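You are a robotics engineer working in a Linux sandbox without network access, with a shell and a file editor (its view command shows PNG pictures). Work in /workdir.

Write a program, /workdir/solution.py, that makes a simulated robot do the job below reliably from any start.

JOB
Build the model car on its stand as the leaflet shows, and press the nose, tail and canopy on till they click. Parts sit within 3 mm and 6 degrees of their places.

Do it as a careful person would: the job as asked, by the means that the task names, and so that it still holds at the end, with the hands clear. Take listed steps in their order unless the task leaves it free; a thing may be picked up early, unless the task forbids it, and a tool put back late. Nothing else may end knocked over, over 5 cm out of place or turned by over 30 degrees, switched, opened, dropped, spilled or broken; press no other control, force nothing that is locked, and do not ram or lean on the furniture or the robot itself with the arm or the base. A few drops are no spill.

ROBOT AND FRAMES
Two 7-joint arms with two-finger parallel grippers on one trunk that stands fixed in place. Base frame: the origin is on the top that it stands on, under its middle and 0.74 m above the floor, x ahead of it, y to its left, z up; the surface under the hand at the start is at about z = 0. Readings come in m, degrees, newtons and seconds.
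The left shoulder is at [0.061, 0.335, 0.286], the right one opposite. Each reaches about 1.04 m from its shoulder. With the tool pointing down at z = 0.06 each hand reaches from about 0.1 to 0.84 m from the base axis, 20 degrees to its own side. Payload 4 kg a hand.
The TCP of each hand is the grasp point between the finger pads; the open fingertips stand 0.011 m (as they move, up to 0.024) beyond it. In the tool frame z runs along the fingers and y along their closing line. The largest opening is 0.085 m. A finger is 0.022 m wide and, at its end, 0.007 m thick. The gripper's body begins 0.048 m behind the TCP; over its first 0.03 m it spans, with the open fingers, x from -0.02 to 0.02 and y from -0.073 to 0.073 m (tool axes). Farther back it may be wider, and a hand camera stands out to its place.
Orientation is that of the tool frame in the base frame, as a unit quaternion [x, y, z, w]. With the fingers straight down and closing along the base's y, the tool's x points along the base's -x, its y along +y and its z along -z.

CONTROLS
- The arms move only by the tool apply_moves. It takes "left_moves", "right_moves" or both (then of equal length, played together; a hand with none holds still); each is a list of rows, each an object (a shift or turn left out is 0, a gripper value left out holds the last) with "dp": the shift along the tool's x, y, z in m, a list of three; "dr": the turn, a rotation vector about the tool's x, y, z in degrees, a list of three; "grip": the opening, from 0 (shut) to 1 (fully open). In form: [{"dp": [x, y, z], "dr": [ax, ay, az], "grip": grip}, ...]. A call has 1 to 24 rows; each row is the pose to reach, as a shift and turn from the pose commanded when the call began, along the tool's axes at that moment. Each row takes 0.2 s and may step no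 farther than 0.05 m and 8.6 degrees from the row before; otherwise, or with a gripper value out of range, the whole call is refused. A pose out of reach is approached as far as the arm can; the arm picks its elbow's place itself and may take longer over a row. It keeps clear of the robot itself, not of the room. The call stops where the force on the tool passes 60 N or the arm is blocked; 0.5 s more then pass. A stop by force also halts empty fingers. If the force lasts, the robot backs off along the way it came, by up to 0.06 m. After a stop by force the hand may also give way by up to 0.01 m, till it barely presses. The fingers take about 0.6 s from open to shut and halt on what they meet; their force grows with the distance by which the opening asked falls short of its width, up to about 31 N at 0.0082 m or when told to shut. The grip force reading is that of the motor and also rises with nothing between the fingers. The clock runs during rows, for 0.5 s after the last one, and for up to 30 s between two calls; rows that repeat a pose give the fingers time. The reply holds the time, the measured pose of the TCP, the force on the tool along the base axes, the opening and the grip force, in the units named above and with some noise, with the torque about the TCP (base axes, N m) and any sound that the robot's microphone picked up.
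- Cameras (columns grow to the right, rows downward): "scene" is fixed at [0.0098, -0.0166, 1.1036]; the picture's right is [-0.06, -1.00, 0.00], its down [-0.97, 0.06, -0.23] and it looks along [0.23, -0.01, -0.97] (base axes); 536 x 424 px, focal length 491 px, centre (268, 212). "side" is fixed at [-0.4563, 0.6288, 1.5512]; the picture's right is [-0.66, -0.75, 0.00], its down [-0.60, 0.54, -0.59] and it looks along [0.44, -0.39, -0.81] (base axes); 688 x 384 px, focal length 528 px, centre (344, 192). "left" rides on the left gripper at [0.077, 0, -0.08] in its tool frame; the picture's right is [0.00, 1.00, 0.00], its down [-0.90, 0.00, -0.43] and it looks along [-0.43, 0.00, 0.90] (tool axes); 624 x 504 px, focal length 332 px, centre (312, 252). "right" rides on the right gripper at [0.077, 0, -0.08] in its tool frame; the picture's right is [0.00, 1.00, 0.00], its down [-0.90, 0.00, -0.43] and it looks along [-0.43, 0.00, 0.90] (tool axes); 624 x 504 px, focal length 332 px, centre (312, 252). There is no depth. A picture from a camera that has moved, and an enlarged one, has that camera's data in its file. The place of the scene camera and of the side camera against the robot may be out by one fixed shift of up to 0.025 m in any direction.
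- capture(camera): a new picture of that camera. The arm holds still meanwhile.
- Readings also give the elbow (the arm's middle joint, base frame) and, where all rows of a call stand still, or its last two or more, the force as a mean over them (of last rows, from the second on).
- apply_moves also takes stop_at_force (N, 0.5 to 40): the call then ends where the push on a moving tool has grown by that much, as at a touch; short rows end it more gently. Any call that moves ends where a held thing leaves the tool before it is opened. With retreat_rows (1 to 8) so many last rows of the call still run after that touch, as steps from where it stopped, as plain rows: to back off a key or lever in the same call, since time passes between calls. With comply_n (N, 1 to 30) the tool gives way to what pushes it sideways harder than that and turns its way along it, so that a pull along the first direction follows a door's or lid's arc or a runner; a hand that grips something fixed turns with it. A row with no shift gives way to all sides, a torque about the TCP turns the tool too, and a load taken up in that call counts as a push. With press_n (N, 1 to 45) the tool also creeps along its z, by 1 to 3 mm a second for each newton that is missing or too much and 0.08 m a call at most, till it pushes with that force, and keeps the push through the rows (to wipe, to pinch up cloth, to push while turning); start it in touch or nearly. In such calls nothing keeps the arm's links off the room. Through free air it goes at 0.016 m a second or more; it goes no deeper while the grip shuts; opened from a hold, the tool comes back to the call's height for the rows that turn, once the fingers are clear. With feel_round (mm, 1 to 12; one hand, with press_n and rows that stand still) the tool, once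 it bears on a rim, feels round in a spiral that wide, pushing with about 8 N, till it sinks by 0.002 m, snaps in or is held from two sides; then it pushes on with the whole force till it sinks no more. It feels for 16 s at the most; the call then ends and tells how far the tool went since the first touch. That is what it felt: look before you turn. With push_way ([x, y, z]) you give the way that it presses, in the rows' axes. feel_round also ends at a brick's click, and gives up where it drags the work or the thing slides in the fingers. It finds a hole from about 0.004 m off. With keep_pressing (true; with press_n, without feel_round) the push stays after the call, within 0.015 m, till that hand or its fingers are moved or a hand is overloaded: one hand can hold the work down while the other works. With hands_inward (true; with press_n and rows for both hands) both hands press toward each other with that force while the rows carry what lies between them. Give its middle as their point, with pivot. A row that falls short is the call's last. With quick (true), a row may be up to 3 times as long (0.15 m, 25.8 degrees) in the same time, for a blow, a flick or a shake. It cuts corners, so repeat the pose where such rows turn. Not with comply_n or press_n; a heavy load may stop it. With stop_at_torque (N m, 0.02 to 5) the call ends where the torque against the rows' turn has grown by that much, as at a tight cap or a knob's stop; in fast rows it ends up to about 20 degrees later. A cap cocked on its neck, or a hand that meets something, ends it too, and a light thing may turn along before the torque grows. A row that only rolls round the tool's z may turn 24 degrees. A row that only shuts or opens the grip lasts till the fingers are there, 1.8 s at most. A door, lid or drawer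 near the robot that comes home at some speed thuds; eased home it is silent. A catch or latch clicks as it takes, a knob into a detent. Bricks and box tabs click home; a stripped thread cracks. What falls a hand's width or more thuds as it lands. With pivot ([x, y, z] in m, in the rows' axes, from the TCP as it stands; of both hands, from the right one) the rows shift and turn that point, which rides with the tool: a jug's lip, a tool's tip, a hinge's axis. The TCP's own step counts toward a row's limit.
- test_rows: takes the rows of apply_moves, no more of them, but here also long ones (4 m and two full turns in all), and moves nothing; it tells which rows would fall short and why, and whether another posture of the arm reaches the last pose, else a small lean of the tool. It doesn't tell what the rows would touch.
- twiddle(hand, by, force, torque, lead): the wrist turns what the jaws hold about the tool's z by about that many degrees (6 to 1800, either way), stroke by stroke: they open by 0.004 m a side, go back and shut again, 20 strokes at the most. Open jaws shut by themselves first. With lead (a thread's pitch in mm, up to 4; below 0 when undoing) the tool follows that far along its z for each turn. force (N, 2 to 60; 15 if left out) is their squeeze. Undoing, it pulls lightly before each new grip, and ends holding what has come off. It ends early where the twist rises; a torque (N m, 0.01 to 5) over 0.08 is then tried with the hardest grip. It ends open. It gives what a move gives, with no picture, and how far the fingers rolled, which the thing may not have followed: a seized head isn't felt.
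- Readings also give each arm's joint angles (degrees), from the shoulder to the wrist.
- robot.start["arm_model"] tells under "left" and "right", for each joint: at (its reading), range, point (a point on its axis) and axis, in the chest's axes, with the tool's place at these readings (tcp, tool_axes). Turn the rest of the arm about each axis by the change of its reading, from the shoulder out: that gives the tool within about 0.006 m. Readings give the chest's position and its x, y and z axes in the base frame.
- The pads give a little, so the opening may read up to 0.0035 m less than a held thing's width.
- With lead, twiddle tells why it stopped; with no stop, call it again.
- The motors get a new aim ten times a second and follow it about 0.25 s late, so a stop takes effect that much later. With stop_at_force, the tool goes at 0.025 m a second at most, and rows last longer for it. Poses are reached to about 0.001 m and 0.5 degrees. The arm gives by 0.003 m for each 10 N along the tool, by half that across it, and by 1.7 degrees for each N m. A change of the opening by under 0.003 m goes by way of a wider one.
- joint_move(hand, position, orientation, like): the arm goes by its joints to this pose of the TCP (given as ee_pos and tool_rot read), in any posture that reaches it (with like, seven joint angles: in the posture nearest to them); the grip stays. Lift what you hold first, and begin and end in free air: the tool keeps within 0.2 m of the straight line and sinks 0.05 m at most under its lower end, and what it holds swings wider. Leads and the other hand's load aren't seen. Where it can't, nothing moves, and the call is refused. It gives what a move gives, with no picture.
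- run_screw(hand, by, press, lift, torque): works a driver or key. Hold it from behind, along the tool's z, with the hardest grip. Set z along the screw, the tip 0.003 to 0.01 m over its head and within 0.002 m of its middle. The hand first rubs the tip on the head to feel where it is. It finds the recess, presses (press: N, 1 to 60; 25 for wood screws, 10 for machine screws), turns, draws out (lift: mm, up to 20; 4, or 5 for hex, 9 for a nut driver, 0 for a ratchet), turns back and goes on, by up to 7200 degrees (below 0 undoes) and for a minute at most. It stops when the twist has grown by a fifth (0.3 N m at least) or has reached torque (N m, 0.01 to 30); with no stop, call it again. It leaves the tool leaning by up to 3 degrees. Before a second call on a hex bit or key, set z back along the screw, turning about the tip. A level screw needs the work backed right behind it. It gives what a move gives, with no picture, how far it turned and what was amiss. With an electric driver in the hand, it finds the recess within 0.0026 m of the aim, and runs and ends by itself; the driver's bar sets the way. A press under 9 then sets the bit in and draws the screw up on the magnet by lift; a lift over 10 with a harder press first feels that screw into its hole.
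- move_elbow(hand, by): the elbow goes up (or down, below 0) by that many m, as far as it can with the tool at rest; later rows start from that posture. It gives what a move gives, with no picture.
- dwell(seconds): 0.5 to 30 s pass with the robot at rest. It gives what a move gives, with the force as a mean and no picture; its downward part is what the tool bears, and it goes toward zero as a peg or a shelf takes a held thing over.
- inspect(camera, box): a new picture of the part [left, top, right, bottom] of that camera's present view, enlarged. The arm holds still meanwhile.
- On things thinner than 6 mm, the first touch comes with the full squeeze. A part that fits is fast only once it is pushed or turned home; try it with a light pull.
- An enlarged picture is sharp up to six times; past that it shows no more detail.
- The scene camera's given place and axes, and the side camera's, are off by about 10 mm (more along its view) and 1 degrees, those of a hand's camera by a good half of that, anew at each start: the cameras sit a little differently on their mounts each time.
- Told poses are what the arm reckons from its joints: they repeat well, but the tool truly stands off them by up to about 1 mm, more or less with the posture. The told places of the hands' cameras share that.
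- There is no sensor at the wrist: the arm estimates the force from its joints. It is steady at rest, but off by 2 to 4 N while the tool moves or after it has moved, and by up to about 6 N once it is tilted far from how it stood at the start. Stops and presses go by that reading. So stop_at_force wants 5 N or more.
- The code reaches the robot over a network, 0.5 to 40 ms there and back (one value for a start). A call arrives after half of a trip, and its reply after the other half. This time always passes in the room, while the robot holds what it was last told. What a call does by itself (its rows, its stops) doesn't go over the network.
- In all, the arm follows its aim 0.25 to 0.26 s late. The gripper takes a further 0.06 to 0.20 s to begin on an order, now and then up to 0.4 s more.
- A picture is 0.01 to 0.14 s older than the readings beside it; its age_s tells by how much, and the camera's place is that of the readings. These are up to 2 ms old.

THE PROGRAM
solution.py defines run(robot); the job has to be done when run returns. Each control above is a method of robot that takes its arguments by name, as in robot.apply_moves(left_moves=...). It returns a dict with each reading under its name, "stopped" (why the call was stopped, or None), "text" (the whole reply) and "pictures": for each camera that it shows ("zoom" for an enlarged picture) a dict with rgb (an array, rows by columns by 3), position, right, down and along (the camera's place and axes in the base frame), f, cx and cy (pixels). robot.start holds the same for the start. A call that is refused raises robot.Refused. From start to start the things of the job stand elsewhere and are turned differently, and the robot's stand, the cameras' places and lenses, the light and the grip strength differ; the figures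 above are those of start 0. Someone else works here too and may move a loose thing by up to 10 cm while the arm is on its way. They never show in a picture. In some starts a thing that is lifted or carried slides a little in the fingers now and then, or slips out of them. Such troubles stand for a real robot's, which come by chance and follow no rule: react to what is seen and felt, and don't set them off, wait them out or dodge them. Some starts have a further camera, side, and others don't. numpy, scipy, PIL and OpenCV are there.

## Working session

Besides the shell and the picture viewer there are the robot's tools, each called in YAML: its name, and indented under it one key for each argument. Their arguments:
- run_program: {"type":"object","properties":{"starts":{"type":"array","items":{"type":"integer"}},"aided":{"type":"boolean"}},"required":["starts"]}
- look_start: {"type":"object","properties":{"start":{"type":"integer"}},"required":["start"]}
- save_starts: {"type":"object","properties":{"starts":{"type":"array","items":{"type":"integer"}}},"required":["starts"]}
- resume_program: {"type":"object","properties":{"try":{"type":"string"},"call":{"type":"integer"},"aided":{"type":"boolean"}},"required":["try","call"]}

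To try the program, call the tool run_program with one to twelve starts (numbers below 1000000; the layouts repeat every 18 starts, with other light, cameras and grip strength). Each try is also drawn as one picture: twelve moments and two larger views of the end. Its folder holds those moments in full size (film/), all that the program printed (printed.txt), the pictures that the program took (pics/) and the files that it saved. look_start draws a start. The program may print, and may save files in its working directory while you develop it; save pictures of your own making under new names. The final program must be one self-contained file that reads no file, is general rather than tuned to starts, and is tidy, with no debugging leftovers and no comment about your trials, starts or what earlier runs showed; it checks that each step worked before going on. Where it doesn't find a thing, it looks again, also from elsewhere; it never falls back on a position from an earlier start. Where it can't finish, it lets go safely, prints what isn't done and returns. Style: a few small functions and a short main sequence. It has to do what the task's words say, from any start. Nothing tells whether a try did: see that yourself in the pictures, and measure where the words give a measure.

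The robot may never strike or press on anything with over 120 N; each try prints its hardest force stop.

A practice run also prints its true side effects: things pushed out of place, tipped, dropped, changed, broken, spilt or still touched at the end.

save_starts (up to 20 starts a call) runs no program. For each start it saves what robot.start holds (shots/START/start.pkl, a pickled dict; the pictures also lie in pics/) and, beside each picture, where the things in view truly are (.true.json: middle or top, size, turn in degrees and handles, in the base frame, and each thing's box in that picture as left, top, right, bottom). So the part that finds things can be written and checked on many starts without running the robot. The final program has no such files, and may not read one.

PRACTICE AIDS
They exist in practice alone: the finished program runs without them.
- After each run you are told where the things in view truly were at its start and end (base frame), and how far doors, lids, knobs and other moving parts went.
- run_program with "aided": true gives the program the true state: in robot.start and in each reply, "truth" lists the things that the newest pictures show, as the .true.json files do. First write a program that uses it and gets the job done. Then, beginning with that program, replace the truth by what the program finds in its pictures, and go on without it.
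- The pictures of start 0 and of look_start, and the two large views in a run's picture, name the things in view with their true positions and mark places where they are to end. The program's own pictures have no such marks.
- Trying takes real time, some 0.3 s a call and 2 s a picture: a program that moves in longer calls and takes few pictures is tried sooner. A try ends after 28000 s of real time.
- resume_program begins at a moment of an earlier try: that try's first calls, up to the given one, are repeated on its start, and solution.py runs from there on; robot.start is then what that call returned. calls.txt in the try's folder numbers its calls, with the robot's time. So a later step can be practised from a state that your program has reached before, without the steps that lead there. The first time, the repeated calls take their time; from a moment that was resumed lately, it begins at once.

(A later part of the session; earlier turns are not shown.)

```bash
cd /workdir && cat src/1_geometry.py src/2_models.py
```

```text
"""Builds the model car on its stand, in the order of the leaflet.

Each part has a small solid model whose edges are fitted to the hand cameras' pictures: to find
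it, to see how it sits in the fingers, and to check it on the car. Poses are 4 x 4 matrices in m.
The car's frame lies on the table under the stand's middle, x to the car's front and z up.
"""
from dataclasses import dataclass, replace
from functools import cache, cached_property
from itertools import product

import cv2
import numpy as np
from numpy.linalg import inv, norm
from scipy.optimize import least_squares
from scipy.spatial import ConvexHull
from scipy.spatial.transform import Rotation

MM = 0.001
X, Y, Z = np.eye(3)
SIDES = (1, -1)


class Setback(Exception):
    """A step did not work; it may be tried again after a new look."""


# ---------------------------------------------------------------- geometry

def pose(position=(0, 0, 0), rotation=np.eye(3)):
    matrix = np.eye(4)
    matrix[:3, :3], matrix[:3, 3] = rotation, position
    return matrix


def turn(axis, degrees, about=(0, 0, 0)):
    rotation = cv2.Rodrigues(np.radians(degrees) * np.asarray(axis, float))[0]
    return pose(about - rotation @ about, rotation)


def twist(vector, about=(0, 0, 0)):
    """The motion given as a shift and a rotation vector."""
    return pose(vector[:3]) @ turn(vector[3:], np.degrees(1), about)


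def frame(position, z, x):
    """The pose with this z axis whose x axis is nearest to the given one."""
    z = unit(z)
    y = unit(np.cross(z, x))
    return pose(position, np.column_stack([np.cross(y, z), y, z]))


def unit(vectors):
    return vectors / (norm(vectors, axis=-1, keepdims=True) + 1e-12)


def apply(matrix, points):
    return points @ matrix[:3, :3].T + matrix[:3, 3]


def rotation_vector(matrix):
    return Rotation.from_matrix(matrix[..., :3, :3]).as_rotvec(degrees=True)


def between(start, end, share):
    step = inv(start) @ end
    return start @ pose(step[:3, 3] * share) @ turn(rotation_vector(step), share)


class Shape:
    """A union of convex pieces, each given by its corners in mm."""

    def __init__(self, pieces, crease=24):
        self.hulls = [ConvexHull(np.asarray(piece) * MM) for piece in pieces]
        self.corners = np.vstack([hull.points[hull.vertices] for hull in self.hulls])
        self.centre = (self.corners.min(0) + self.corners.max(0)) / 2
        self.radius = norm(self.corners - self.centre, axis=1).max()
        planes = [np.unique(hull.equations.round(6), axis=0) for hull in self.hulls]
        self.planes = np.vstack(planes).astype(np.float32)
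        self.firsts = np.cumsum([0] + [len(p) for p in planes[:-1]])
        self.crease = np.cos(np.radians(crease))

    def heights(self, points):
        return points.astype(np.float32) @ self.planes[:, :3].T + self.planes[:, 3]

    def distance(self, points):
        """Roughly how far the points lie outside (below 0: inside)."""
        return np.maximum.reduceat(self.heights(points), self.firsts, 1).min(1)

    def hides(self, points, eye, grow=-0.03 * MM):
        """Which points' lines of sight to the eye pass through the shape."""
        near, far = self.heights(points) - np.float32(grow), self.heights(eye) - np.float32(grow)
        crossing, entering = near / (near - far + np.float32(1e-12)), near > far
        enter = np.maximum.reduceat(np.where(entering, crossing, 0), self.firsts, 1)
        leave = np.minimum.reduceat(np.where(entering, 1, crossing), self.firsts, 1)
        return (enter < leave).any(1)

    @cached_property
    def ridges(self):
        """Points along all edges, less the seams between pieces; their directions, and their faces' normals."""
        found = []
        for hull in self.hulls:
            for (face, k), other in np.ndenumerate(hull.neighbors):
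                (start, end), (a, b) = hull.points[np.delete(hull.simplices[face], k)], hull.equations[[face, other], :3]
                if other > face and a @ b < 0.99995:
                    points = np.linspace(start, end, 2 * int(norm(end - start) / MM) + 3)[1::2]
                    found += [(point, unit(end - start), a, b) for point in points]
        points, _, a, b = ridges = np.swapaxes(found, 0, 1)
        above, *beside = (self.distance(points + way * 0.1 * MM) < 0 for way in (a + b, 3 * a - b, 3 * b - a))
        return ridges[:, above | ~np.any(beside, axis=0)]

    def outline(self, eye, count):
        """Up to that many points, and their directions, along the contours and creases that the eye sees."""
        points, ways, a, b = self.ridges
        first, second = ((eye - points) * self.ridges[2:]).sum(2) > 0
        shown = np.flatnonzero((first != second) | first & ((a * b).sum(1) < self.crease))
        shown = shown[np.linspace(0, len(shown) - 1, min(count, len(shown))).astype(int)]
        shown = shown[~self.hides(points[shown], eye)]
        return points[shown], ways[shown]

    @cached_property
    def cloud(self):
        """Points all over the surface, a few mm apart."""
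        points = [self.corners]
        for triangle in np.vstack([hull.points[hull.simplices] for hull in self.hulls]):
            steps = int(np.ptp(triangle, axis=0).max() / (1.5 * MM)) + 1
            a, b = np.triu_indices(steps + 1)
            points.append(np.column_stack([a, b - a, steps - b]) @ triangle / steps)
        points = np.vstack(points)
        return points[np.unique(np.rint(points / (2.5 * MM)), axis=0, return_index=True)[1]]

    @cached_property
    def rests(self):
        """The directions in the shape that can point up while it lies still."""
        faces = ConvexHull(self.corners).equations
        weight = np.average([hull.points.mean(0) for hull in self.hulls], 0, [hull.volume for hull in self.hulls])
        found = []
        for up in -faces[np.argsort(-faces[:, :3] @ weight - faces[:, 3]), :3]:
            leaned = unit(up + 0.2 * np.array(list(product((0, 1, -1), repeat=3))))
            heights = ((weight - self.corners) @ leaned.T).max(0)
            if heights[0] < heights.min() + 0.03 * MM and all(up @ other < 0.97 for other in found):
                found.append(up)
        return found


@dataclass(eq=False)
class Body:
    """A shape at a pose."""
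    shape: Shape
    pose: np.ndarray

    @property
    def centre(self):
        return apply(self.pose, self.shape.centre)

    @property
    def corners(self):
        return apply(self.pose, self.shape.corners)

    @property
    def cloud(self):
        return apply(self.pose, self.shape.cloud)

    def moved(self, motion):
        return replace(self, pose=motion @ self.pose)

    def reversed(self, axis):
        """The body turned half round on one of its own axes, with its first piece staying in place."""
        corners = self.shape.hulls[0].points
        return replace(self, pose=self.pose @ turn(axis, 180, (corners.min(0) + corners.max(0)) / 2))

    def distance(self, points):
        return self.shape.distance(apply(inv(self.pose), points))

    def hides(self, points, eye, grow):
        rays = unit(points - eye)
        hidden = norm(np.cross(rays, self.centre - eye), axis=1) < self.shape.radius + grow
        if hidden.any():
            back = inv(self.pose)
            hidden[hidden] = self.shape.hides(apply(back, points[hidden]), apply(back, eye), grow)
        return hidden
# ---------------------------------------------------------------- the kit and the hand, in mm

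def box(xs, ys, zs):
    """A box's corners; a single number stands for that much to either side."""
    return np.array(list(product(*[(-s, s) if np.isscalar(s) else s for s in (xs, ys, zs)])), float)


def block(x, y, half_x, half_y, bottom, top, bevel=1.6):
    """A box with bevelled upper edges."""
    return np.vstack([box(half_x, half_y, (bottom, top - bevel)),
                      box(half_x - bevel, half_y - bevel, (top,))]) + (x, y, 0)


def socket(x, y, half_x, half_y):
    """The mouth of a hole in a part's underside, as a thin plate."""
    return box(half_x, half_y, (-0.1, 1)) + (x, y, 0)


def both_sides(points):
    return np.vstack([points, np.multiply(points, (1, -1, 1))])


def lathe(profile, facets=24):
    """A round piece about the y axis, from pairs of y and radius."""
    angles = np.arange(facets) * 2 * np.pi / facets
    return np.array([(r * np.cos(a), y, r * np.sin(a)) for y, r in profile for a in angles])


def rod(start, end, radius):
    ring = Rotation.align_vectors([np.subtract(end, start)], [Y])[0].apply(lathe([(0, radius)], 8))
    return np.vstack([ring + start, ring + end])


def flank(x, side, top):
    """One side of the bodywork's cross-section."""
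    return [(x, side - 2, 0), (x, side, 6), (x, side, top - 5.8), (x, side - 0.9, top - 3),
            (x, side - 3.4, top - 0.7), (x, side - 7, top)]


def shell(sections):
    """The nose or tail from its cross-sections, and its wheel arch."""
    xs, sides, _ = zip(*sections)
    rim = [(22 + 19.5 * np.cos(a), 6.5 + 19.5 * np.sin(a), 0.15) for a in np.linspace(0, np.pi, 13)]
    arch = [(x, np.interp(x, xs, sides) + out, z) for x, z, out in rim + [(2.5, 0, -1.85), (41.5, 0, -1.85)]]
    return [both_sides([point for section in sections for point in flank(*section)]), both_sides(arch)]


def chassis_pieces():
    pieces = [box(100, 31, (34, 40)), block(36.1, 0, 3, 8, 50, 56.7), block(-36.1, 0, 3, 4, 50, 56.7)]
    prong = [(9, 40), (9, 54), (5.85, 54), (3.35, 51.4), (3.35, 40)]
    for s in SIDES:
        half = [box(50, (31, 44), (34, 40)), box((43.75, 49.3), 29, (40, 67.4)), block(94.1, 0, 4, 13, 40, 53),
                box((31.1, 41), 20, (40, 50)), box((26.1, 27.6), 21.5, (40, 44)), box(26.1, (20, 21.5), (40, 44))]
        for t in SIDES:
            half.append(block(30, 37.5 * t, 6, 2.5, 40, 50))
            half += [np.array([(72 + u * x, t * y, z) for x, z in prong for y in (23, 31)]) for u in SIDES]
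        pieces += [piece * (s, s, 1) for piece in half]
    return pieces


@dataclass(eq=False)
class Grasp:
    """The tool's pose in a part's frame, the width between the fingers, and how awkward it is."""
    tool: np.ndarray
    width: float
    cost: float


class Part(Shape):
    """A kind of loose part, upright and facing along x. All its pieces have the colour, or only the first so many.

    A hold is (point between the pads, closing line, width, how far the fingertips pass that point).
    """

    def __init__(self, name, colour, pieces, holds, crease=24, reversible=False, coloured=None):
        super().__init__(pieces, crease)
        self.coloured = Shape(pieces[:coloured])
        self.name, self.colour, self.holds, self.reversible = name, colour, holds, reversible

    @cached_property
    def grasps(self):
        """The holds, come at from all round their closing lines; those from above and listed first cost least."""
        grasps = []
        for (rank, hold), tilt, way, short in product(enumerate(self.holds), range(-180, 180, 15), SIDES, (0, 1.5)):
            point, closing, width, reach = hold
            closing = way * unit(np.array(closing))
            along = apply(turn(closing, tilt), frame((0, 0, 0), closing, 0.001 * X - Z)[:3, 0])
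            tcp = np.multiply(point, MM) + along * ((reach - short) * MM - fingertip(width * MM))
            grasps.append(Grasp(frame(tcp, along, np.cross(closing, along)), width * MM, rank + abs(tilt) / 10 + 2 * short))
        return grasps


BOARD = Shape([box(400, (-110, 190), (0, 12))])
STAND = Shape([box(125, 62, (12, 28))])
CHASSIS = Shape(chassis_pieces())
WHEELS = Part('wheel set', 'amber',
              [lathe([(-16, 5), (-15, 6), (15, 6), (16, 5)], 16), lathe([(-34, 3), (34, 3)], 16)]
              + [lathe([(34 * s, 16), (35.5 * s, 17.5), (44 * s, 17.5), (45.5 * s, 16)], 32) for s in SIDES],
              [((0, 0, 0), X, 12, 5)], crease=50, reversible=True, coloured=1)
WHEELS.rests = [Z]
BATTERY = Part('battery block', 'blue', [np.vstack([block(0, 0, 24, 18, 0.6, 10, 0.5), box(23.4, 17.4, (0,))])],
               [((0, 0, 6), Y, 36, 3), ((0, 0, 6), X, 48, 3)], reversible=True)
FLOOR = Part('cabin floor', 'beige',
             [np.vstack([box(43, 27, (1.3, 8)), box(41.7, 25.7, (0,))]), block(32, 0, 3, 12, 8, 15.3)]
             + [block(-12, 11.5 * s, 6, 4, 8, 14.3) for s in SIDES]
             + [socket(36, 0, 3.25, 8.25), socket(-36, 0, 3.25, 4.25)],
             [((0, 0, 5), Y, 54, 3.5)])
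SEAT = Part('seat', 'amber',
            [block(0, 0, 14, 9, 0, 9.5, 1.5), socket(0, 0, 6.25, 4.25),
             both_sides([(-13.9, 9, 8.5), (-5.8, 9, 8.5), (-18, 9, 24), (-11.5, 9, 24), (-19, 5, 30), (-14, 5, 30)])],
            [((-13, 0, 19), (0.94, 0, 0.34), 7, 6), ((-5, 0, 10), Y, 18, 7)])
DASHBOARD = Part('dashboard', 'dark',
                 [block(0, 0, 7, 24, 0, 15, 2), socket(0, 0, 3.25, 12.25), box((-10.5, -7), (6, 17.2), (12.3, 13.7)),
                  lathe([(-0.7, 6.6), (0, 7), (0.7, 6.6)], 12)[:, [1, 0, 2]] + (-10.8, 11.6, 13)],
                 [((-2, 0, 8), Y, 48, 5), ((0, -10, 8), X, 14, 5)])
PANEL = Part('side panel', 'orange',
             [[point for x in (-49.5, 49.5) for point in flank(x, 8, 35) + [(x, -8, 0), (x, -8, 35)]],
              box(6, (7, 8.3), (23.4, 25.6))] + [socket(30 * s, -0.5, 6.25, 2.75) for s in SIDES],
             [((0, 0, 27), Y, 16, 5)], crease=50)
PANEL.rests = [Z, -Z, Y, -Y]
NOSE = Part('nose', 'orange', shell([(0, 46, 35), (22, 46, 33.7), (40, 45, 29.6), (52, 41.5, 24), (58, 35, 17.2)]),
            [((29, 0, 16), X, 58, 2)], crease=50)
TAIL = Part('tail', 'orange',
            [piece * (-1, 1, 1) for piece in shell([(0, 46, 35), (40, 46, 35), (54, 43, 34), (58, 38, 31)])]
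            + [block(-43, 22 * s, 5, 2, 34.8, 41.4, 1.2) for s in SIDES],
            [((-29, 0, 27), X, 58, 4)], crease=50)
CANOPY = Part('canopy', 'orange',
              [block(-9, 0, 23, 24.5, 27.4, 30, 2.5), np.vstack([box(49.4, 29.4, (1.4, 9.5)), box(47.9, 27.9, (0,))])]
              + [rod((x, 28.4 * s, 9.4), (top, 23.5 * s, 27.5), 1.2)
                 for x, top in ((48.5, 13), (-48.5, -31)) for s in SIDES],
              [((-3, 0, 8), Y, 59, 3)], crease=50, coloured=1)
WING = Part('rear wing', 'dark',
            [np.vstack([box(12, 42, (13.5, 16.5)), box(9, 42, (18,))])]
            + [box(8.5, (17.2 * s, 26.8 * s), (0, 13.5)) for s in SIDES]
            + [socket(0, 22 * s, 5.25, 2.25) for s in SIDES],
            [((0, 0, 15), X, 24, 6)], crease=50, reversible=True)


@dataclass(eq=False)
class Step:
    """A part's place in the car's frame, the height over it from which its pegs guide it, and where to press it."""
    part: Part
    position: tuple
    guided: int
    yaw: float = 0
    press_at: tuple = None

    @property
    def place(self):
        return pose(np.multiply(self.position, MM)) @ turn(Z, self.yaw)


LEAFLET = [Step(WHEELS, (72, 0, 46.5), 8), Step(WHEELS, (-72, 0, 46.5), 8),
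           Step(BATTERY, (0, 0, 40), 3),
           Step(FLOOR, (0, 0, 50), 4),
           Step(SEAT, (-12, 11.5, 58), 4), Step(SEAT, (-12, -11.5, 58), 4), Step(DASHBOARD, (32, 0, 58), 5),
           Step(PANEL, (0, 38, 40), 7), Step(PANEL, (0, -38, 40), 7, yaw=180),
           Step(NOSE, (50, 0, 40), 15, press_at=(33, 0, 31)), Step(TAIL, (-50, 0, 40), 10, press_at=(-35, 0, 35)),
           Step(CANOPY, (0, 0, 67.4), 5, press_at=(-3, 0, 30)),
           Step(WING, (-93, 0, 75), 4)]
WRIST_AND_CAMERA = Shape([box((-53, 45), 45, (-310, -84)), box((40, 98), 16, (-125, -80)), box((40, 80), 45, (-162, -140))])


def fingertip(opening):
    """How far the fingertips stand beyond the TCP (m): they swing forward as they shut."""
    return np.sqrt(0.0568 ** 2 - (opening / 2 - 0.0054) ** 2) - 0.032


@cache
def hand_shape(opening):
    """The gripper in the tool's frame, at an opening in whole mm."""
    tip, pad = fingertip(opening * MM) / MM, opening / 2
    finger = [box(11, (pad, pad + 7.5), (tip - 38, tip)), box(8, (pad + 7, pad + 13), (tip - 42, tip - 6.5)),
              np.vstack([box(15, (pad, pad + 28), (tip - 38,)), box(20, (pad, 62 + pad / 4), (tip - 80, tip - 104)),
                         box(20, (pad, pad + 32), (tip - 48,))])]
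    return Shape([piece * (1, s, 1) for piece in finger for s in SIDES] + [box(20, 42, (-100, -48))])


def hand_at(tool, opening):
    return Body(hand_shape(round(opening / MM)), tool)
```

```bash
cd /workdir && cat src/3_vision.py src/4_search.py
```

```text
# ---------------------------------------------------------------- fitting models to pictures

# Shades as log(red / green), log(green / blue) and log(brightness), each less that of the board.
PALETTE = {'ground': [(0, 0, 0), (0, 0, -0.6), (0.21, 0.12, 0.65), (0.25, 0.2, 0.35), (0.25, 0.2, -0.3)],
           'blue': [(-0.1, -0.35, 0.5)],
           'orange': [(0.5, 0.1, 0.7), (0.7, 0.3, 0.5), (0.87, 0.6, 0.5)],
           'amber': [(0.38, 0.33, 0.5), (0.45, 0.5, -0.2), (0.6, 0.6, 0.2)],
           'beige': [(0.14, 0.06, 0.6)],
           'dark': [(0.105, -0.05, -0.3), (0.12, -0.02, -0.9)]}
ON_THE_FLAT = (0.01, 0.01, 1e-6, 1e-5, 1e-5, 0.3)
FREE = (0.01, 0.01, 0.01, 0.3, 0.3, 0.3)


class View:
    """A picture with its camera's pose, corrected by the mount's error, and the hand that blocks it."""

    def __init__(self, picture, mount=np.eye(4), blockers=(), board_colour=None):
        axes = np.column_stack([picture[name] for name in ('right', 'down', 'along')])
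        self.told = pose(picture['position'], Rotation.from_matrix(axes).as_matrix())
        self.pose = self.told @ mount
        self.rgb, self.f, self.blockers = np.asarray(picture['rgb']), picture['f'], list(blockers)
        self.middle = np.array([picture['cx'], picture['cy']]) - 0.5
        self.size = np.array(self.rgb.shape[1::-1])
        self.board_colour, self.levels, self.fields = board_colour, {}, {}

    @property
    def eye(self):
        return self.pose[:3, 3]

    def project(self, points):
        local = (points - self.eye) @ self.pose[:3, :3]
        return local[..., :2] / np.maximum(local[..., 2:], 0.01) * self.f + self.middle

    def on_level(self, pixels, height):
        """Where the pixels' rays meet a level plane."""
        rays = (pixels - self.middle) / self.f @ self.pose[:3, :2].T + self.pose[:3, 2]
        return self.eye + rays * (height - self.eye[2]) / np.minimum(rays[..., 2:], -0.01)

    def scale(self, point):
        """Pixels per metre at that point."""
        return self.f / max((point - self.eye) @ self.pose[:3, 2], 0.03)

    def mask(self, bodies):
        canvas = np.zeros(self.rgb.shape[:2], np.uint8)
        for body in bodies:
            for hull in body.shape.hulls:
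                points = apply(body.pose, hull.points)
                if ((points - self.eye) @ self.pose[:3, 2]).max() > 0.04:
                    cv2.fillConvexPoly(canvas, cv2.convexHull(np.rint(self.project(points)).astype(np.int32)), 1)
        return canvas > 0

    @cached_property
    def colours(self):
        """For each colour of the palette, the pixels that are nearest to it."""
        smooth = cv2.GaussianBlur(np.float32(self.rgb), (0, 0), 1.2)
        red, green, blue = cv2.split(np.log((smooth + 8) / np.float32(self.board_colour + 8)))
        light = np.max([red, green, blue], axis=0)
        nearest = np.argmin([np.min([(red - green - a) ** 2 + (green - blue - b) ** 2 + 0.02 * (light - c) ** 2
                                     for a, b, c in shades], axis=0) for shades in PALETTE.values()], axis=0)
        return {colour: nearest == index for index, colour in enumerate(PALETTE)}

    def gradients(self, blur):
        """The colour gradients to the right and downward, in units of the picture's grain."""
        level = max(0, round(2 * np.log2(blur)))
        if level not in self.levels:
            vivid = cv2.transform(np.sqrt(np.float32(self.rgb) + 10), 3 * np.eye(3) - 2 / 3)
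            smooth = cv2.GaussianBlur(vivid, (0, 0), 2 ** (level / 2))
            slopes = [cv2.Sobel(smooth, -1, *order) * 2 ** (level / 2) / 8 for order in ((1, 0), (0, 1))]
            grain = max(np.median(norm(slopes[0][::7, ::7], axis=2)), 0.02)
            self.levels[level] = [slope / np.float32(grain) for slope in slopes]
        return self.levels[level]

    def edges(self, bodies, others=(), count=400):
        """The bodies' visible edge points: in space, in the picture, and their normals in the picture."""
        found = []
        for body in bodies:
            points, ways = body.shape.outline(apply(inv(body.pose), self.eye), count)
            points, ways = apply(body.pose, points), ways @ body.pose[:3, :3].T
            pixels = self.project(points)
            keep = ((pixels > 3) & (pixels < self.size - 4)).all(1)
            for blocker in [*self.blockers, *others, *bodies]:
                if blocker is not body:
                    grow = 1.2 * MM if blocker in self.blockers else -0.1 * MM
                    keep[keep] = ~blocker.hides(points[keep], self.eye, grow)
            normals = unit(self.project(points + ways * MM) - pixels)[:, ::-1] * (1, -1)
            found.append(np.hstack([points, pixels, normals])[keep])
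        return np.hsplit(np.vstack(found), (3, 5))

    def nearest_edges(self, pixels, normals, reach):
        """Along each normal, the offset (pixels) and the strength of the likeliest edge within reach."""
        step = max(reach / 8, 0.6)
        offsets = np.arange(-9, 10) * step
        slope = 0
        for aside in (-2.5, 0, 2.5):
            at = (pixels + aside * normals[:, ::-1] * (1, -1))[:, None] + offsets[:, None] * normals[:, None]
            for image, share in zip(self.gradients(reach / 7), normals.T):
                slope = slope + cv2.remap(image, at.astype(np.float32), None, cv2.INTER_LINEAR) * share[:, None, None]
        slope = norm(slope, axis=2) / 3
        before, here, after = slope[:, :-2], slope[:, 1:-1], slope[:, 2:]
        places = offsets[1:-1] + step * np.clip((before - after) / np.minimum(before - 2 * here + after, -1e-6), -1, 1) / 2
        strengths = np.where((here > before) & (here >= after), here, 0)
        best = np.arange(len(pixels)), (np.sqrt(strengths) * np.exp(-1.4 * (places / reach) ** 2)).argmax(1)
        return places[best], strengths[best]

    def edge_field(self, blur):
        """At each pixel, the edge's direction at twice its angle; of length near 1 where the edge is clear."""
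        if round(blur) not in self.fields:
            right, down = self.gradients(blur)
            field = np.dstack([(right ** 2 - down ** 2).sum(2), 2 * (right * down).sum(2)])
            self.fields[round(blur)] = field / (norm(field, axis=2, keepdims=True) + 25)
        return self.fields[round(blur)]


def slide(view, body, reach, others=(), count=200, colour=None):
    """Shifts a body sideways, by up to reach, to where its edges (and colour) match best; gives a score and the body."""
    _, pixels, normals = view.edges([body], others, count)
    if len(pixels) < 10:
        return 0, body
    scale = view.scale(body.centre)
    step = max(1.3 * MM * scale, 1)
    steps = round(reach * scale / step)
    shifts = np.float32(np.mgrid[-steps:steps + 1, -steps:steps + 1].T.reshape(-1, 2) * step)

    def sample(image, places):
        return cv2.remap(image, *(np.add.outer(shifts[:, k], np.float32(places[:, k])) for k in (0, 1)), cv2.INTER_NEAREST)

    field, (u, v) = sample(view.edge_field(0.8 * step), pixels), np.float32(normals).T
    scores = np.maximum(field[..., 0] * (u * u - v * v) + field[..., 1] * (2 * u * v), 0).mean(1)
    if colour:
        cloud = body.shape.coloured.cloud
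        scores *= 0.3 + sample(view.colours[colour].view(np.uint8), view.project(apply(body.pose, cloud[::len(cloud) // 40]))).mean(1)
    moved_to = view.on_level(view.project(body.centre) + shifts[scores.argmax()], body.centre[2])
    return scores.max(), body.moved(pose(moved_to - body.centre))


def fit(view, bodies, reaches, others=(), slack=FREE, count=400):
    """The common motion that lays the bodies' edges on the picture's.

    The edges are sought within each of the reaches (mm) in turn; slack gives the shifts (m) and
    turns (rad) by which the bodies' poses may be expected to be wrong.
    """
    centre = np.mean([body.centre for body in bodies], axis=0)
    scale, total, stiffness = view.scale(centre), np.zeros(6), np.power(slack, -2.0)
    motion = np.eye(4)
    for reach in np.maximum(np.multiply(reaches, MM * scale), 2):
        points, pixels, normals = view.edges([body.moved(motion) for body in bodies], others, count)
        if len(points) < 10:
            break
        offsets, strengths = view.nearest_edges(pixels, normals, reach)
        inward = -((pixels - view.middle) * normals).sum(1, keepdims=True) / view.f
        pull = np.hstack([normals, inward]) @ view.pose[:3, :3].T * view.f / ((points - view.eye) @ view.pose[:3, 2:3])
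        jacobian = np.hstack([pull, np.cross(points - apply(motion, centre), pull)])
        trust, step = np.clip((strengths - 1.5) / 3, 0, 1) / reach ** 2, np.zeros(6)
        for tolerance in (0.6, 0.4, 0.25):
            weighted = jacobian.T * trust / (1 + ((offsets - jacobian @ step) / (tolerance * reach)) ** 2) ** 2
            step = np.linalg.solve(weighted @ jacobian + np.diag(stiffness), weighted @ offsets - stiffness * total)
        total += step
        motion = twist(step, apply(motion, centre)) @ motion
    return motion


def support(view, body, others=()):
    """The share of a body's visible edges that the picture shows right there."""
    _, pixels, normals = view.edges([body], others, 600)
    if len(pixels) < 30:
        return 0
    tolerance = max(0.2 * MM * view.scale(body.centre), 0.8)
    offsets, strengths = view.nearest_edges(pixels, normals, 2.5 * tolerance)
    return np.mean((np.abs(offsets) < tolerance) * np.clip(strengths - 1.2, 0, 1))


def refine(view, body, others=(), reaches=(4, 3, 2, 1.3, 0.8, 0.5), **options):
    """Fits one body; gives its support and the body."""
    fitted = body.moved(fit(view, [body], reaches, others, **options))
    if body.shape is WHEELS:
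        fitted.pose = fitted.pose @ turn(Y, rotation_vector(inv(fitted.pose) @ body.pose)[1])
    return support(view, fitted, others), fitted


def leading(scored, count):
    return sorted(scored, key=lambda entry: -entry[0])[:count]


def best(scored):
    return (leading(scored, 1) or [(0, None)])[0]


def match(view, guesses, reach, others=(), tries=3, **options):
    """The best fit that these guesses at a body lead to, with its support."""
    slid = leading((slide(view, guess, reach, others) for guess in guesses), tries)
    return best(refine(view, body, others, **options) for _, body in slid)
# ---------------------------------------------------------------- finding the stand and the parts

def colours_at(view, points):
    pixels = view.project(points).astype(np.float32).reshape(len(points), -1, 2)
    return cv2.remap(view.rgb, pixels, None, cv2.INTER_LINEAR, borderMode=cv2.BORDER_REPLICATE).reshape(points.shape)


def find_stand(view):
    """The car's rough pose, or that turned end for end, from the pale chassis on its dark stand; with a score."""
    xs, ys = np.meshgrid(np.arange(0, 0.7, 0.004), np.arange(-0.6, 0.6, 0.004))
    ground = np.dstack([xs, ys, np.full_like(xs, 0.034)])
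    plan, matches = np.log(colours_at(view, ground).astype(np.float32).mean(2) + 10), []
    for yaw in range(-180, 0, 3):
        x, y, _ = np.abs(apply(turn(Z, -yaw), ground[:81, :81] - ground[40, 40])).transpose(2, 0, 1) / MM
        pattern = np.select([(x < 100) & (y < 31) | (x < 50) & (y < 44), (x < 125) & (y < 62)], [1, 0], 0.5)
        scores = cv2.matchTemplate(plan, np.float32(pattern), cv2.TM_CCOEFF_NORMED, mask=np.float32((x < 140) & (y < 77)))
        _, score, _, (column, row) = cv2.minMaxLoc(np.nan_to_num(scores, posinf=0))
        matches.append((score, pose(ground[row + 40, column + 40] * (1, 1, 0)) @ turn(Z, yaw)))
    return best(matches)


def front_first(view, car):
    """Turns the car's frame toward the orange FRONT mark on the stand."""
    mark = np.array(list(product(range(75, 118), range(-60, -51), [28]))) * MM
    return max((car, car @ turn(Z, 180)),
               key=lambda turned: np.percentile(colours_at(view, apply(turned, mark)) @ (1.0, 0, -1), 90))


def ground_height(car, points):
    """The height of the table, the board or the stand under the points."""
    x, y, _ = apply(inv(car), points).T / MM
    return np.select([(abs(x) < 125) & (abs(y) < 62), (abs(x) < 400) & (abs(y - 40) < 150)], [28 * MM, 12 * MM], 0)


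def ground_gap(car, points):
    return (points[:, 2] - ground_height(car, points)).min()


def lying_guesses(view, car, part, up, spot):
    """The ways for a part to lie this side up, flat or over an edge, with its coloured middle seen toward the spot."""
    around = lathe([(0, 1)])[:, [0, 2, 1]]
    uphill = ground_height(car, spot + part.radius * around) @ around
    leans = [0, 10, 20] if norm(uphill) > MM else [0]
    yaws = range(0, 180 if part.reversible else 360, 6 if part.radius > 0.04 else 10)
    for yaw, lean in product(yaws, leans):
        body = Body(part, turn(unit(np.cross(uphill, Z)), lean) @ turn(Z, yaw) @ frame((0, 0, 0), up, np.roll(up, 1)).T)
        middle = apply(body.pose, part.coloured.centre)
        height = spot[2] - ground_gap(car, body.corners + spot - middle)
        yield body.moved(pose(view.on_level(view.project(spot), height) - middle))


def colour_share(view, body):
    """How well the body's outline and the patch of its colour agree, from 0 to 1."""
    inside, coloured = view.mask([Body(body.shape.coloured, body.pose)]), view.colours[body.shape.colour]
    near = cv2.dilate(np.uint8(inside), None, iterations=round(5 * MM * view.scale(body.centre))) > 0
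    glare = view.colours['beige'] & ~coloured
    agreeing = np.count_nonzero(inside & coloured) + 0.5 * np.count_nonzero(inside & glare)
    return agreeing / (np.count_nonzero(inside | near & coloured) + 1)


def settle(view, car, body, others=()):
    """Fits a body that lies on the ground, flat if the picture allows; gives a score and the body."""
    free_support, free = refine(view, body, others)
    up = max(body.shape.rests, key=lambda rest: free.pose[2, :3] @ rest) @ free.pose[:3, :3].T
    flat = free.moved(turn(unit(np.cross(up, Z)), np.degrees(np.arccos(min(up[2], 1))), free.centre))
    for _ in range(2):
        sight = flat.centre - view.eye
        flat = flat.moved(pose(-sight / sight[2] * ground_gap(car, flat.cloud)))
    score, body = best([refine(view, flat, others, slack=ON_THE_FLAT),
                        (free_support - 0.12 - 0.03 * abs(ground_gap(car, free.cloud)) / MM, free)])
    return max(score + 0.04 * body.pose[2, 2], 0) * np.sqrt(colour_share(view, body)), body


def identify(view, car, parts, spot, reach, others=()):
    """Which of the parts lies near the spot, and how; gives a score and the body."""
    likely = []
    for part, up in ((part, up) for part in parts for up in part.rests):
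        guesses = lying_guesses(view, car, part, up, spot)
        slid = leading((slide(view, guess, reach, count=120, colour=part.colour) for guess in guesses), 8)
        likely += leading(((score * colour_share(view, body), body) for score, body in slid), 3)
    _, body = best(settle(view, car, body, others) for _, body in leading(likely, 8))
    return best(settle(view, car, twin, others) for twin in (body, *map(body.reversed, (X, Y, Z))))


def patches(view, colour, known):
    """The middles and lengths of the picture's patches of a colour, apart from the known bodies; nearest first."""
    hidden = cv2.dilate(np.uint8(view.mask([*known, *view.blockers])), None, iterations=3) > 0
    mask = cv2.blur(np.float32(view.colours[colour] & ~hidden), (9, 9)) > 0.4
    _, _, boxes, middles = cv2.connectedComponentsWithStats(np.uint8(mask))
    found = []
    for (_, _, width, height, area), spot in zip(boxes[1:], view.on_level(middles[1:], 0.025)):
        scale = view.scale(spot)
        if (60 if colour == 'amber' else 300) < area / (scale * MM) ** 2 < 20000:
            found.append((spot, max(width, height) / scale))
    return sorted(found, key=lambda patch: norm(patch[0] - view.eye))
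```

```bash
cd /workdir && cat src/5_arm.py src/6_ready.py
```

```text
# ---------------------------------------------------------------- the arms

TRAVEL_HEIGHT = 0.16
WRIST = 0.31
FULLY_OPEN = 0.085


def downward(position, heading):
    """The tool pointing straight down, with its camera on the side given in degrees about z."""
    return pose(position) @ turn(Z, heading) @ turn(X, 180)


class Arm:
    """One arm with its gripper and camera. Its readings are a little off, so it has its own idea of the car's pose."""

    def __init__(self, robot, name):
        self.robot, self.name, self.reply = robot, name, robot.start
        self.side = 1 if name == 'left' else -1
        model, chest = robot.start['arm_model'][name], robot.start['chest position']
        self.zero, self.limits = np.radians(model['at']), np.array(model['range'])
        self.pivots, self.axes = np.add(model['point'], chest), unit(np.array(model['axis']))
        self.zero_tool = frame(np.add(model['tcp'], chest), np.array(model['tool_axes'][2]), model['tool_axes'][0])
        self.aim = self.tool
        self.camera = inv(self.tool) @ View(robot.start['pictures'][name]).told
        self.mount, self.car, self.board_colour, self.held = np.eye(4), None, None, None

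    def reading(self, what):
        return np.array(self.reply[f'{self.name}_{what}'])

    @property
    def tool(self):
        return pose(self.reading('ee_pos'), Rotation.from_quat(self.reading('tool_rot')).as_matrix())

    @property
    def opening(self):
        return float(self.reading('width'))

    def forward(self, angles):
        """For rows of joint angles (rad): the tool's poses, and the joints' places and axes."""
        chain, places, axes = np.tile(np.eye(4), (len(angles), 1, 1)), [], []
        for pivot, axis, change in zip(self.pivots, self.axes, (angles - self.zero).T):
            places.append(chain[:, :3, :3] @ pivot + chain[:, :3, 3])
            axes.append(chain[:, :3, :3] @ axis)
            link = np.tile(np.eye(4), (len(angles), 1, 1))
            link[:, :3, :3] = Rotation.from_rotvec(np.outer(change, axis)).as_matrix()
            link[:, :3, 3] = pivot - link[:, :3, :3] @ pivot
            chain = chain @ link
        return chain @ self.zero_tool, np.stack(places, 1), np.stack(axes, 1)

    def postures(self, tools):
        """Elbow-up joint angles for tool poses, and the degrees left to the nearest limit (below 0: out of reach)."""
        tools = np.reshape(tools, (-1, 4, 4))
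        wrists = tools[:, :3, 3] - WRIST * tools[:, :3, 2]
        angles = np.tile(np.radians([0, 25, 0, 90, 0, 60, 0]), (len(tools), 1))
        angles[:, 0] = np.arctan2(*(wrists - self.pivots[0]).T[1::-1]) * self.axes[0, 2]
        for round_ in range(16):
            reached, places, axes = self.forward(angles)
            wrist = reached[:, :3, 3] - WRIST * reached[:, :3, 2]
            turns = np.radians(rotation_vector(tools @ inv(reached)))
            if round_ == 0:
                angles[:, 6] = (turns * axes[:, 6]).sum(1)
                continue
            error = np.hstack([wrists - wrist, 0.3 * turns])
            effect = np.concatenate([np.cross(axes, wrist[:, None] - places), 0.3 * axes], 2)
            effect[:, 2] = 0
            step = (effect @ np.linalg.solve(effect.swapaxes(1, 2) @ effect + 1e-4 * np.eye(6), error[..., None]))[..., 0]
            angles += step / np.maximum(1, 2 * np.abs(step).max(1, keepdims=True))
        angles = (np.degrees(angles) + 180) % 360 - 180
        spare = np.minimum(angles - self.limits[:, 0], self.limits[:, 1] - angles).min(1)
        return angles, np.where(norm(error, axis=1) < 0.002, spare, -90)

    def call(self, control, **arguments):
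        """Runs one of the robot's controls; gives why it stopped early, if it did."""
        try:
            self.reply = control(**arguments)
        except self.robot.Refused as refusal:
            raise Setback(f'the {self.name} arm refused: {refusal}') from refusal
        return self.reply['stopped']

    def follow(self, path, opening=None, **options):
        """Moves through the poses, a row each; gives why it stopped early, if it did."""
        grip = {} if opening is None else {'grip': float(np.clip(opening / FULLY_OPEN, 0, 1))}
        for first in range(0, len(path), 24):
            steps = inv(self.aim) @ np.array(path[first:first + 24])
            rows = [{'dp': step[:3, 3].tolist(), 'dr': rotation_vector(step).tolist(), **grip} for step in steps]
            stopped = self.call(self.robot.apply_moves, **{f'{self.name}_moves': rows}, **options)
            self.aim = self.aim @ steps[-1]
            if 'out of reach' in self.reply['text']:
                stopped = stopped or 'out of reach'
            if stopped:
                self.aim = self.tool
                return stopped
        return None

    def glide(self, waypoints, opening=None, pace=1.0):
        """Moves through free air along the waypoints, easing in and out, and comes to rest."""
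        poses = np.array([self.aim, *waypoints])
        steps = inv(poses[:-1]) @ poses[1:]
        rows = np.maximum(norm(steps[:, :3, 3], axis=1) / 0.045, norm(rotation_vector(steps), axis=1) / 8) / pace
        marks = np.concatenate([[0], np.cumsum(rows + 1e-6)])
        speeds = np.array([0.4] + [1] * int(marks[-1] + 0.95) + [0.5, 0.15, 0])
        places = np.interp(np.cumsum(speeds) / speeds.sum() * marks[-1], marks, np.arange(len(marks)))
        legs = np.minimum(places.astype(int), len(steps) - 1)
        stopped = self.follow([between(poses[k], poses[k + 1], at - k) for k, at in zip(legs, places)], opening)
        if stopped:
            raise Setback(stopped)

    def steady(self, goal):
        """Corrects the aim till the tool's reading is the goal."""
        for _ in range(3):
            miss = inv(self.tool) @ goal
            log('  miss', miss[:3, 3] / MM, rotation_vector(miss), self.reading('force'))
            if norm(miss[:3, 3]) < 0.2 * MM and norm(rotation_vector(miss)) < 0.2:
                break
            self.follow([self.aim @ miss] * 2)

    def creep(self, shift, force):
        """Moves slowly by the shift, or till it meets that force; gives why it stopped early, if it did."""
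        shares = np.linspace(0, 1, int(norm(shift) / (2 * MM)) + 2)[1:]
        return self.follow([pose(shift * share) @ self.aim for share in shares], stop_at_force=force)

    def grip(self, opening):
        return self.follow([self.aim] * 2, opening)

    def travel(self, goal, opening=None):
        """Goes up, across as the joints would swing, and down to the goal."""
        start, end = (pose(Z * max(TRAVEL_HEIGHT - tool[2, 3], 0)) @ tool for tool in (self.aim, goal))
        first, last = self.postures([start, end])[0]
        if np.abs(first - self.reading('joint angles')).max() > 100:
            self.glide([start])
            self.swing(end, last)
            return self.glide([goal], opening)
        across = self.forward(np.radians(np.linspace(first, last, 12)))[0]
        across[:, 2, 3] = np.linspace(start[2, 3], end[2, 3], 12)
        across[:, 0, 3] = np.minimum(across[:, 0, 3], max(start[0, 3], end[0, 3], 0.35))
        return self.glide([start, *across[1:-1], end, goal], opening)

    def swing(self, goal, angles):
        """Changes the arm's posture on the way to the goal."""
        stopped = self.call(self.robot.joint_move, hand=self.name, position=goal[:3, 3].tolist(), like=angles.tolist(),
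                            orientation=Rotation.from_matrix(goal[:3, :3]).as_quat().tolist())
        self.aim = self.tool if stopped else goal
        if stopped:
            raise Setback(stopped)

    def look(self, points=None, border=0.0):
        """A picture from the hand, enlarged to these points and a border (m) round them."""
        hand = [hand_at(self.tool, self.opening)]
        if points is None:
            return View(self.robot.capture(camera=self.name)['pictures'][self.name], self.mount, hand, self.board_colour)
        whole = View(self.robot.start['pictures'][self.name])
        whole.pose = self.tool @ self.camera @ self.mount
        pixels = np.clip(whole.project(points), 0, whole.size)
        needed = np.ptp(pixels, axis=0) + 2 * border * whole.scale(points.mean(0))
        size = whole.size * np.clip((needed / whole.size).max(), 1 / 6, 0.98)
        corner = np.clip((pixels.min(0) + pixels.max(0) - size) / 2, 0, whole.size - size)
        reply = self.robot.inspect(camera=self.name, box=[round(value) for value in (*corner, *(corner + size))])
        return View(reply['pictures']['zoom'], self.mount, hand, self.board_colour)

    def heading(self, point):
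        """The direction from the shoulder to the point, in degrees about z."""
        return np.degrees(np.arctan2(*(point - self.pivots[0])[1::-1]))
# ---------------------------------------------------------------- getting ready

def park(arm, car):
    place = downward((0.35, car[1, 3] + 0.5 * arm.side, 0.25), 0)
    if not np.allclose(arm.aim, place, atol=0.01):
        arm.travel(place)


def levelled(car):
    return frame((*car[:2, 3], 0), Z, car[:3, 0])


def match_chassis(view, car):
    guesses = [pose(Z * z * MM) @ car @ turn(Z, yaw) for z in range(-28, 29, 4) for yaw in (-4, -2, 0, 2, 4)]
    return match(view, [Body(CHASSIS, guess) for guess in guesses], 0.025, tries=5, count=1000)


def find_car(arm, rough):
    """The car's pose as seen from above its rough place."""
    arm.travel(downward(rough[:3, 3] + 0.25 * Z, 0), FULLY_OPEN)
    view, shifts = arm.look(Body(STAND, rough).corners, 0.06), np.arange(-2, 3) * 0.03
    guesses = [pose((x, y, 0)) @ rough @ turn(Z, yaw) for x, y, yaw in product(shifts, shifts, (-4, 0, 4))]
    slid = leading((slide(view, Body(CHASSIS, guess), 0.018) for guess in guesses), 3)
    _, chassis = best(match_chassis(view, body.pose) for _, body in slid)
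    log('car', _, view=view, bodies=[chassis])
    return front_first(view, chassis.pose)


def calibrate(arm, car):
    """Looks at the chassis from several sides, to learn the car's pose and how the camera sits on the hand."""
    car, overview, sights = levelled(find_car(arm, car)), arm.look(), []
    for heading, aside in ((0, 0.07), (0, -0.07), (-45, 0), (70, 0.05), (130, 0)):
        arm.travel(downward((*car[:2, 3], TRAVEL_HEIGHT), -heading * arm.side) @ pose(Y * aside))
        view = arm.look(Body(STAND, car).corners, 0.02)
        score, chassis = match_chassis(view, car)
        log('chassis', score, view=view, bodies=[chassis])
        if score > 0.5:
            sights.append((view.told, inv(view.pose) @ chassis.pose))
    if len(sights) < 4:
        raise Setback('the chassis is not to be seen')

    def unpack(values):
        return twist(values[:6]), pose((*values[6:8], 0)) @ car @ turn(Z, values[8])

    def misses(values):
        mount, placed = unpack(values)
        return np.ravel([apply(told @ mount @ seen - placed, box(0.05, 0.03, (0.04, 0.06))) for told, seen in sights])

    solved = least_squares(misses, np.zeros(9), loss='soft_l1', f_scale=0.2 * MM)
    arm.mount, arm.car = unpack(solved.x)
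    board = np.array([(x * side, y, 12) for x in range(140, 180, 4) for y in range(-90, 120, 4) for side in SIDES])
    arm.board_colour = np.median(colours_at(overview, apply(car, board * MM)), axis=0)
    log('calibrated', arm.name, solved.x[:3] / MM, np.degrees(solved.x[3:6]), solved.x[6:], solved.fun.std() / MM)
```

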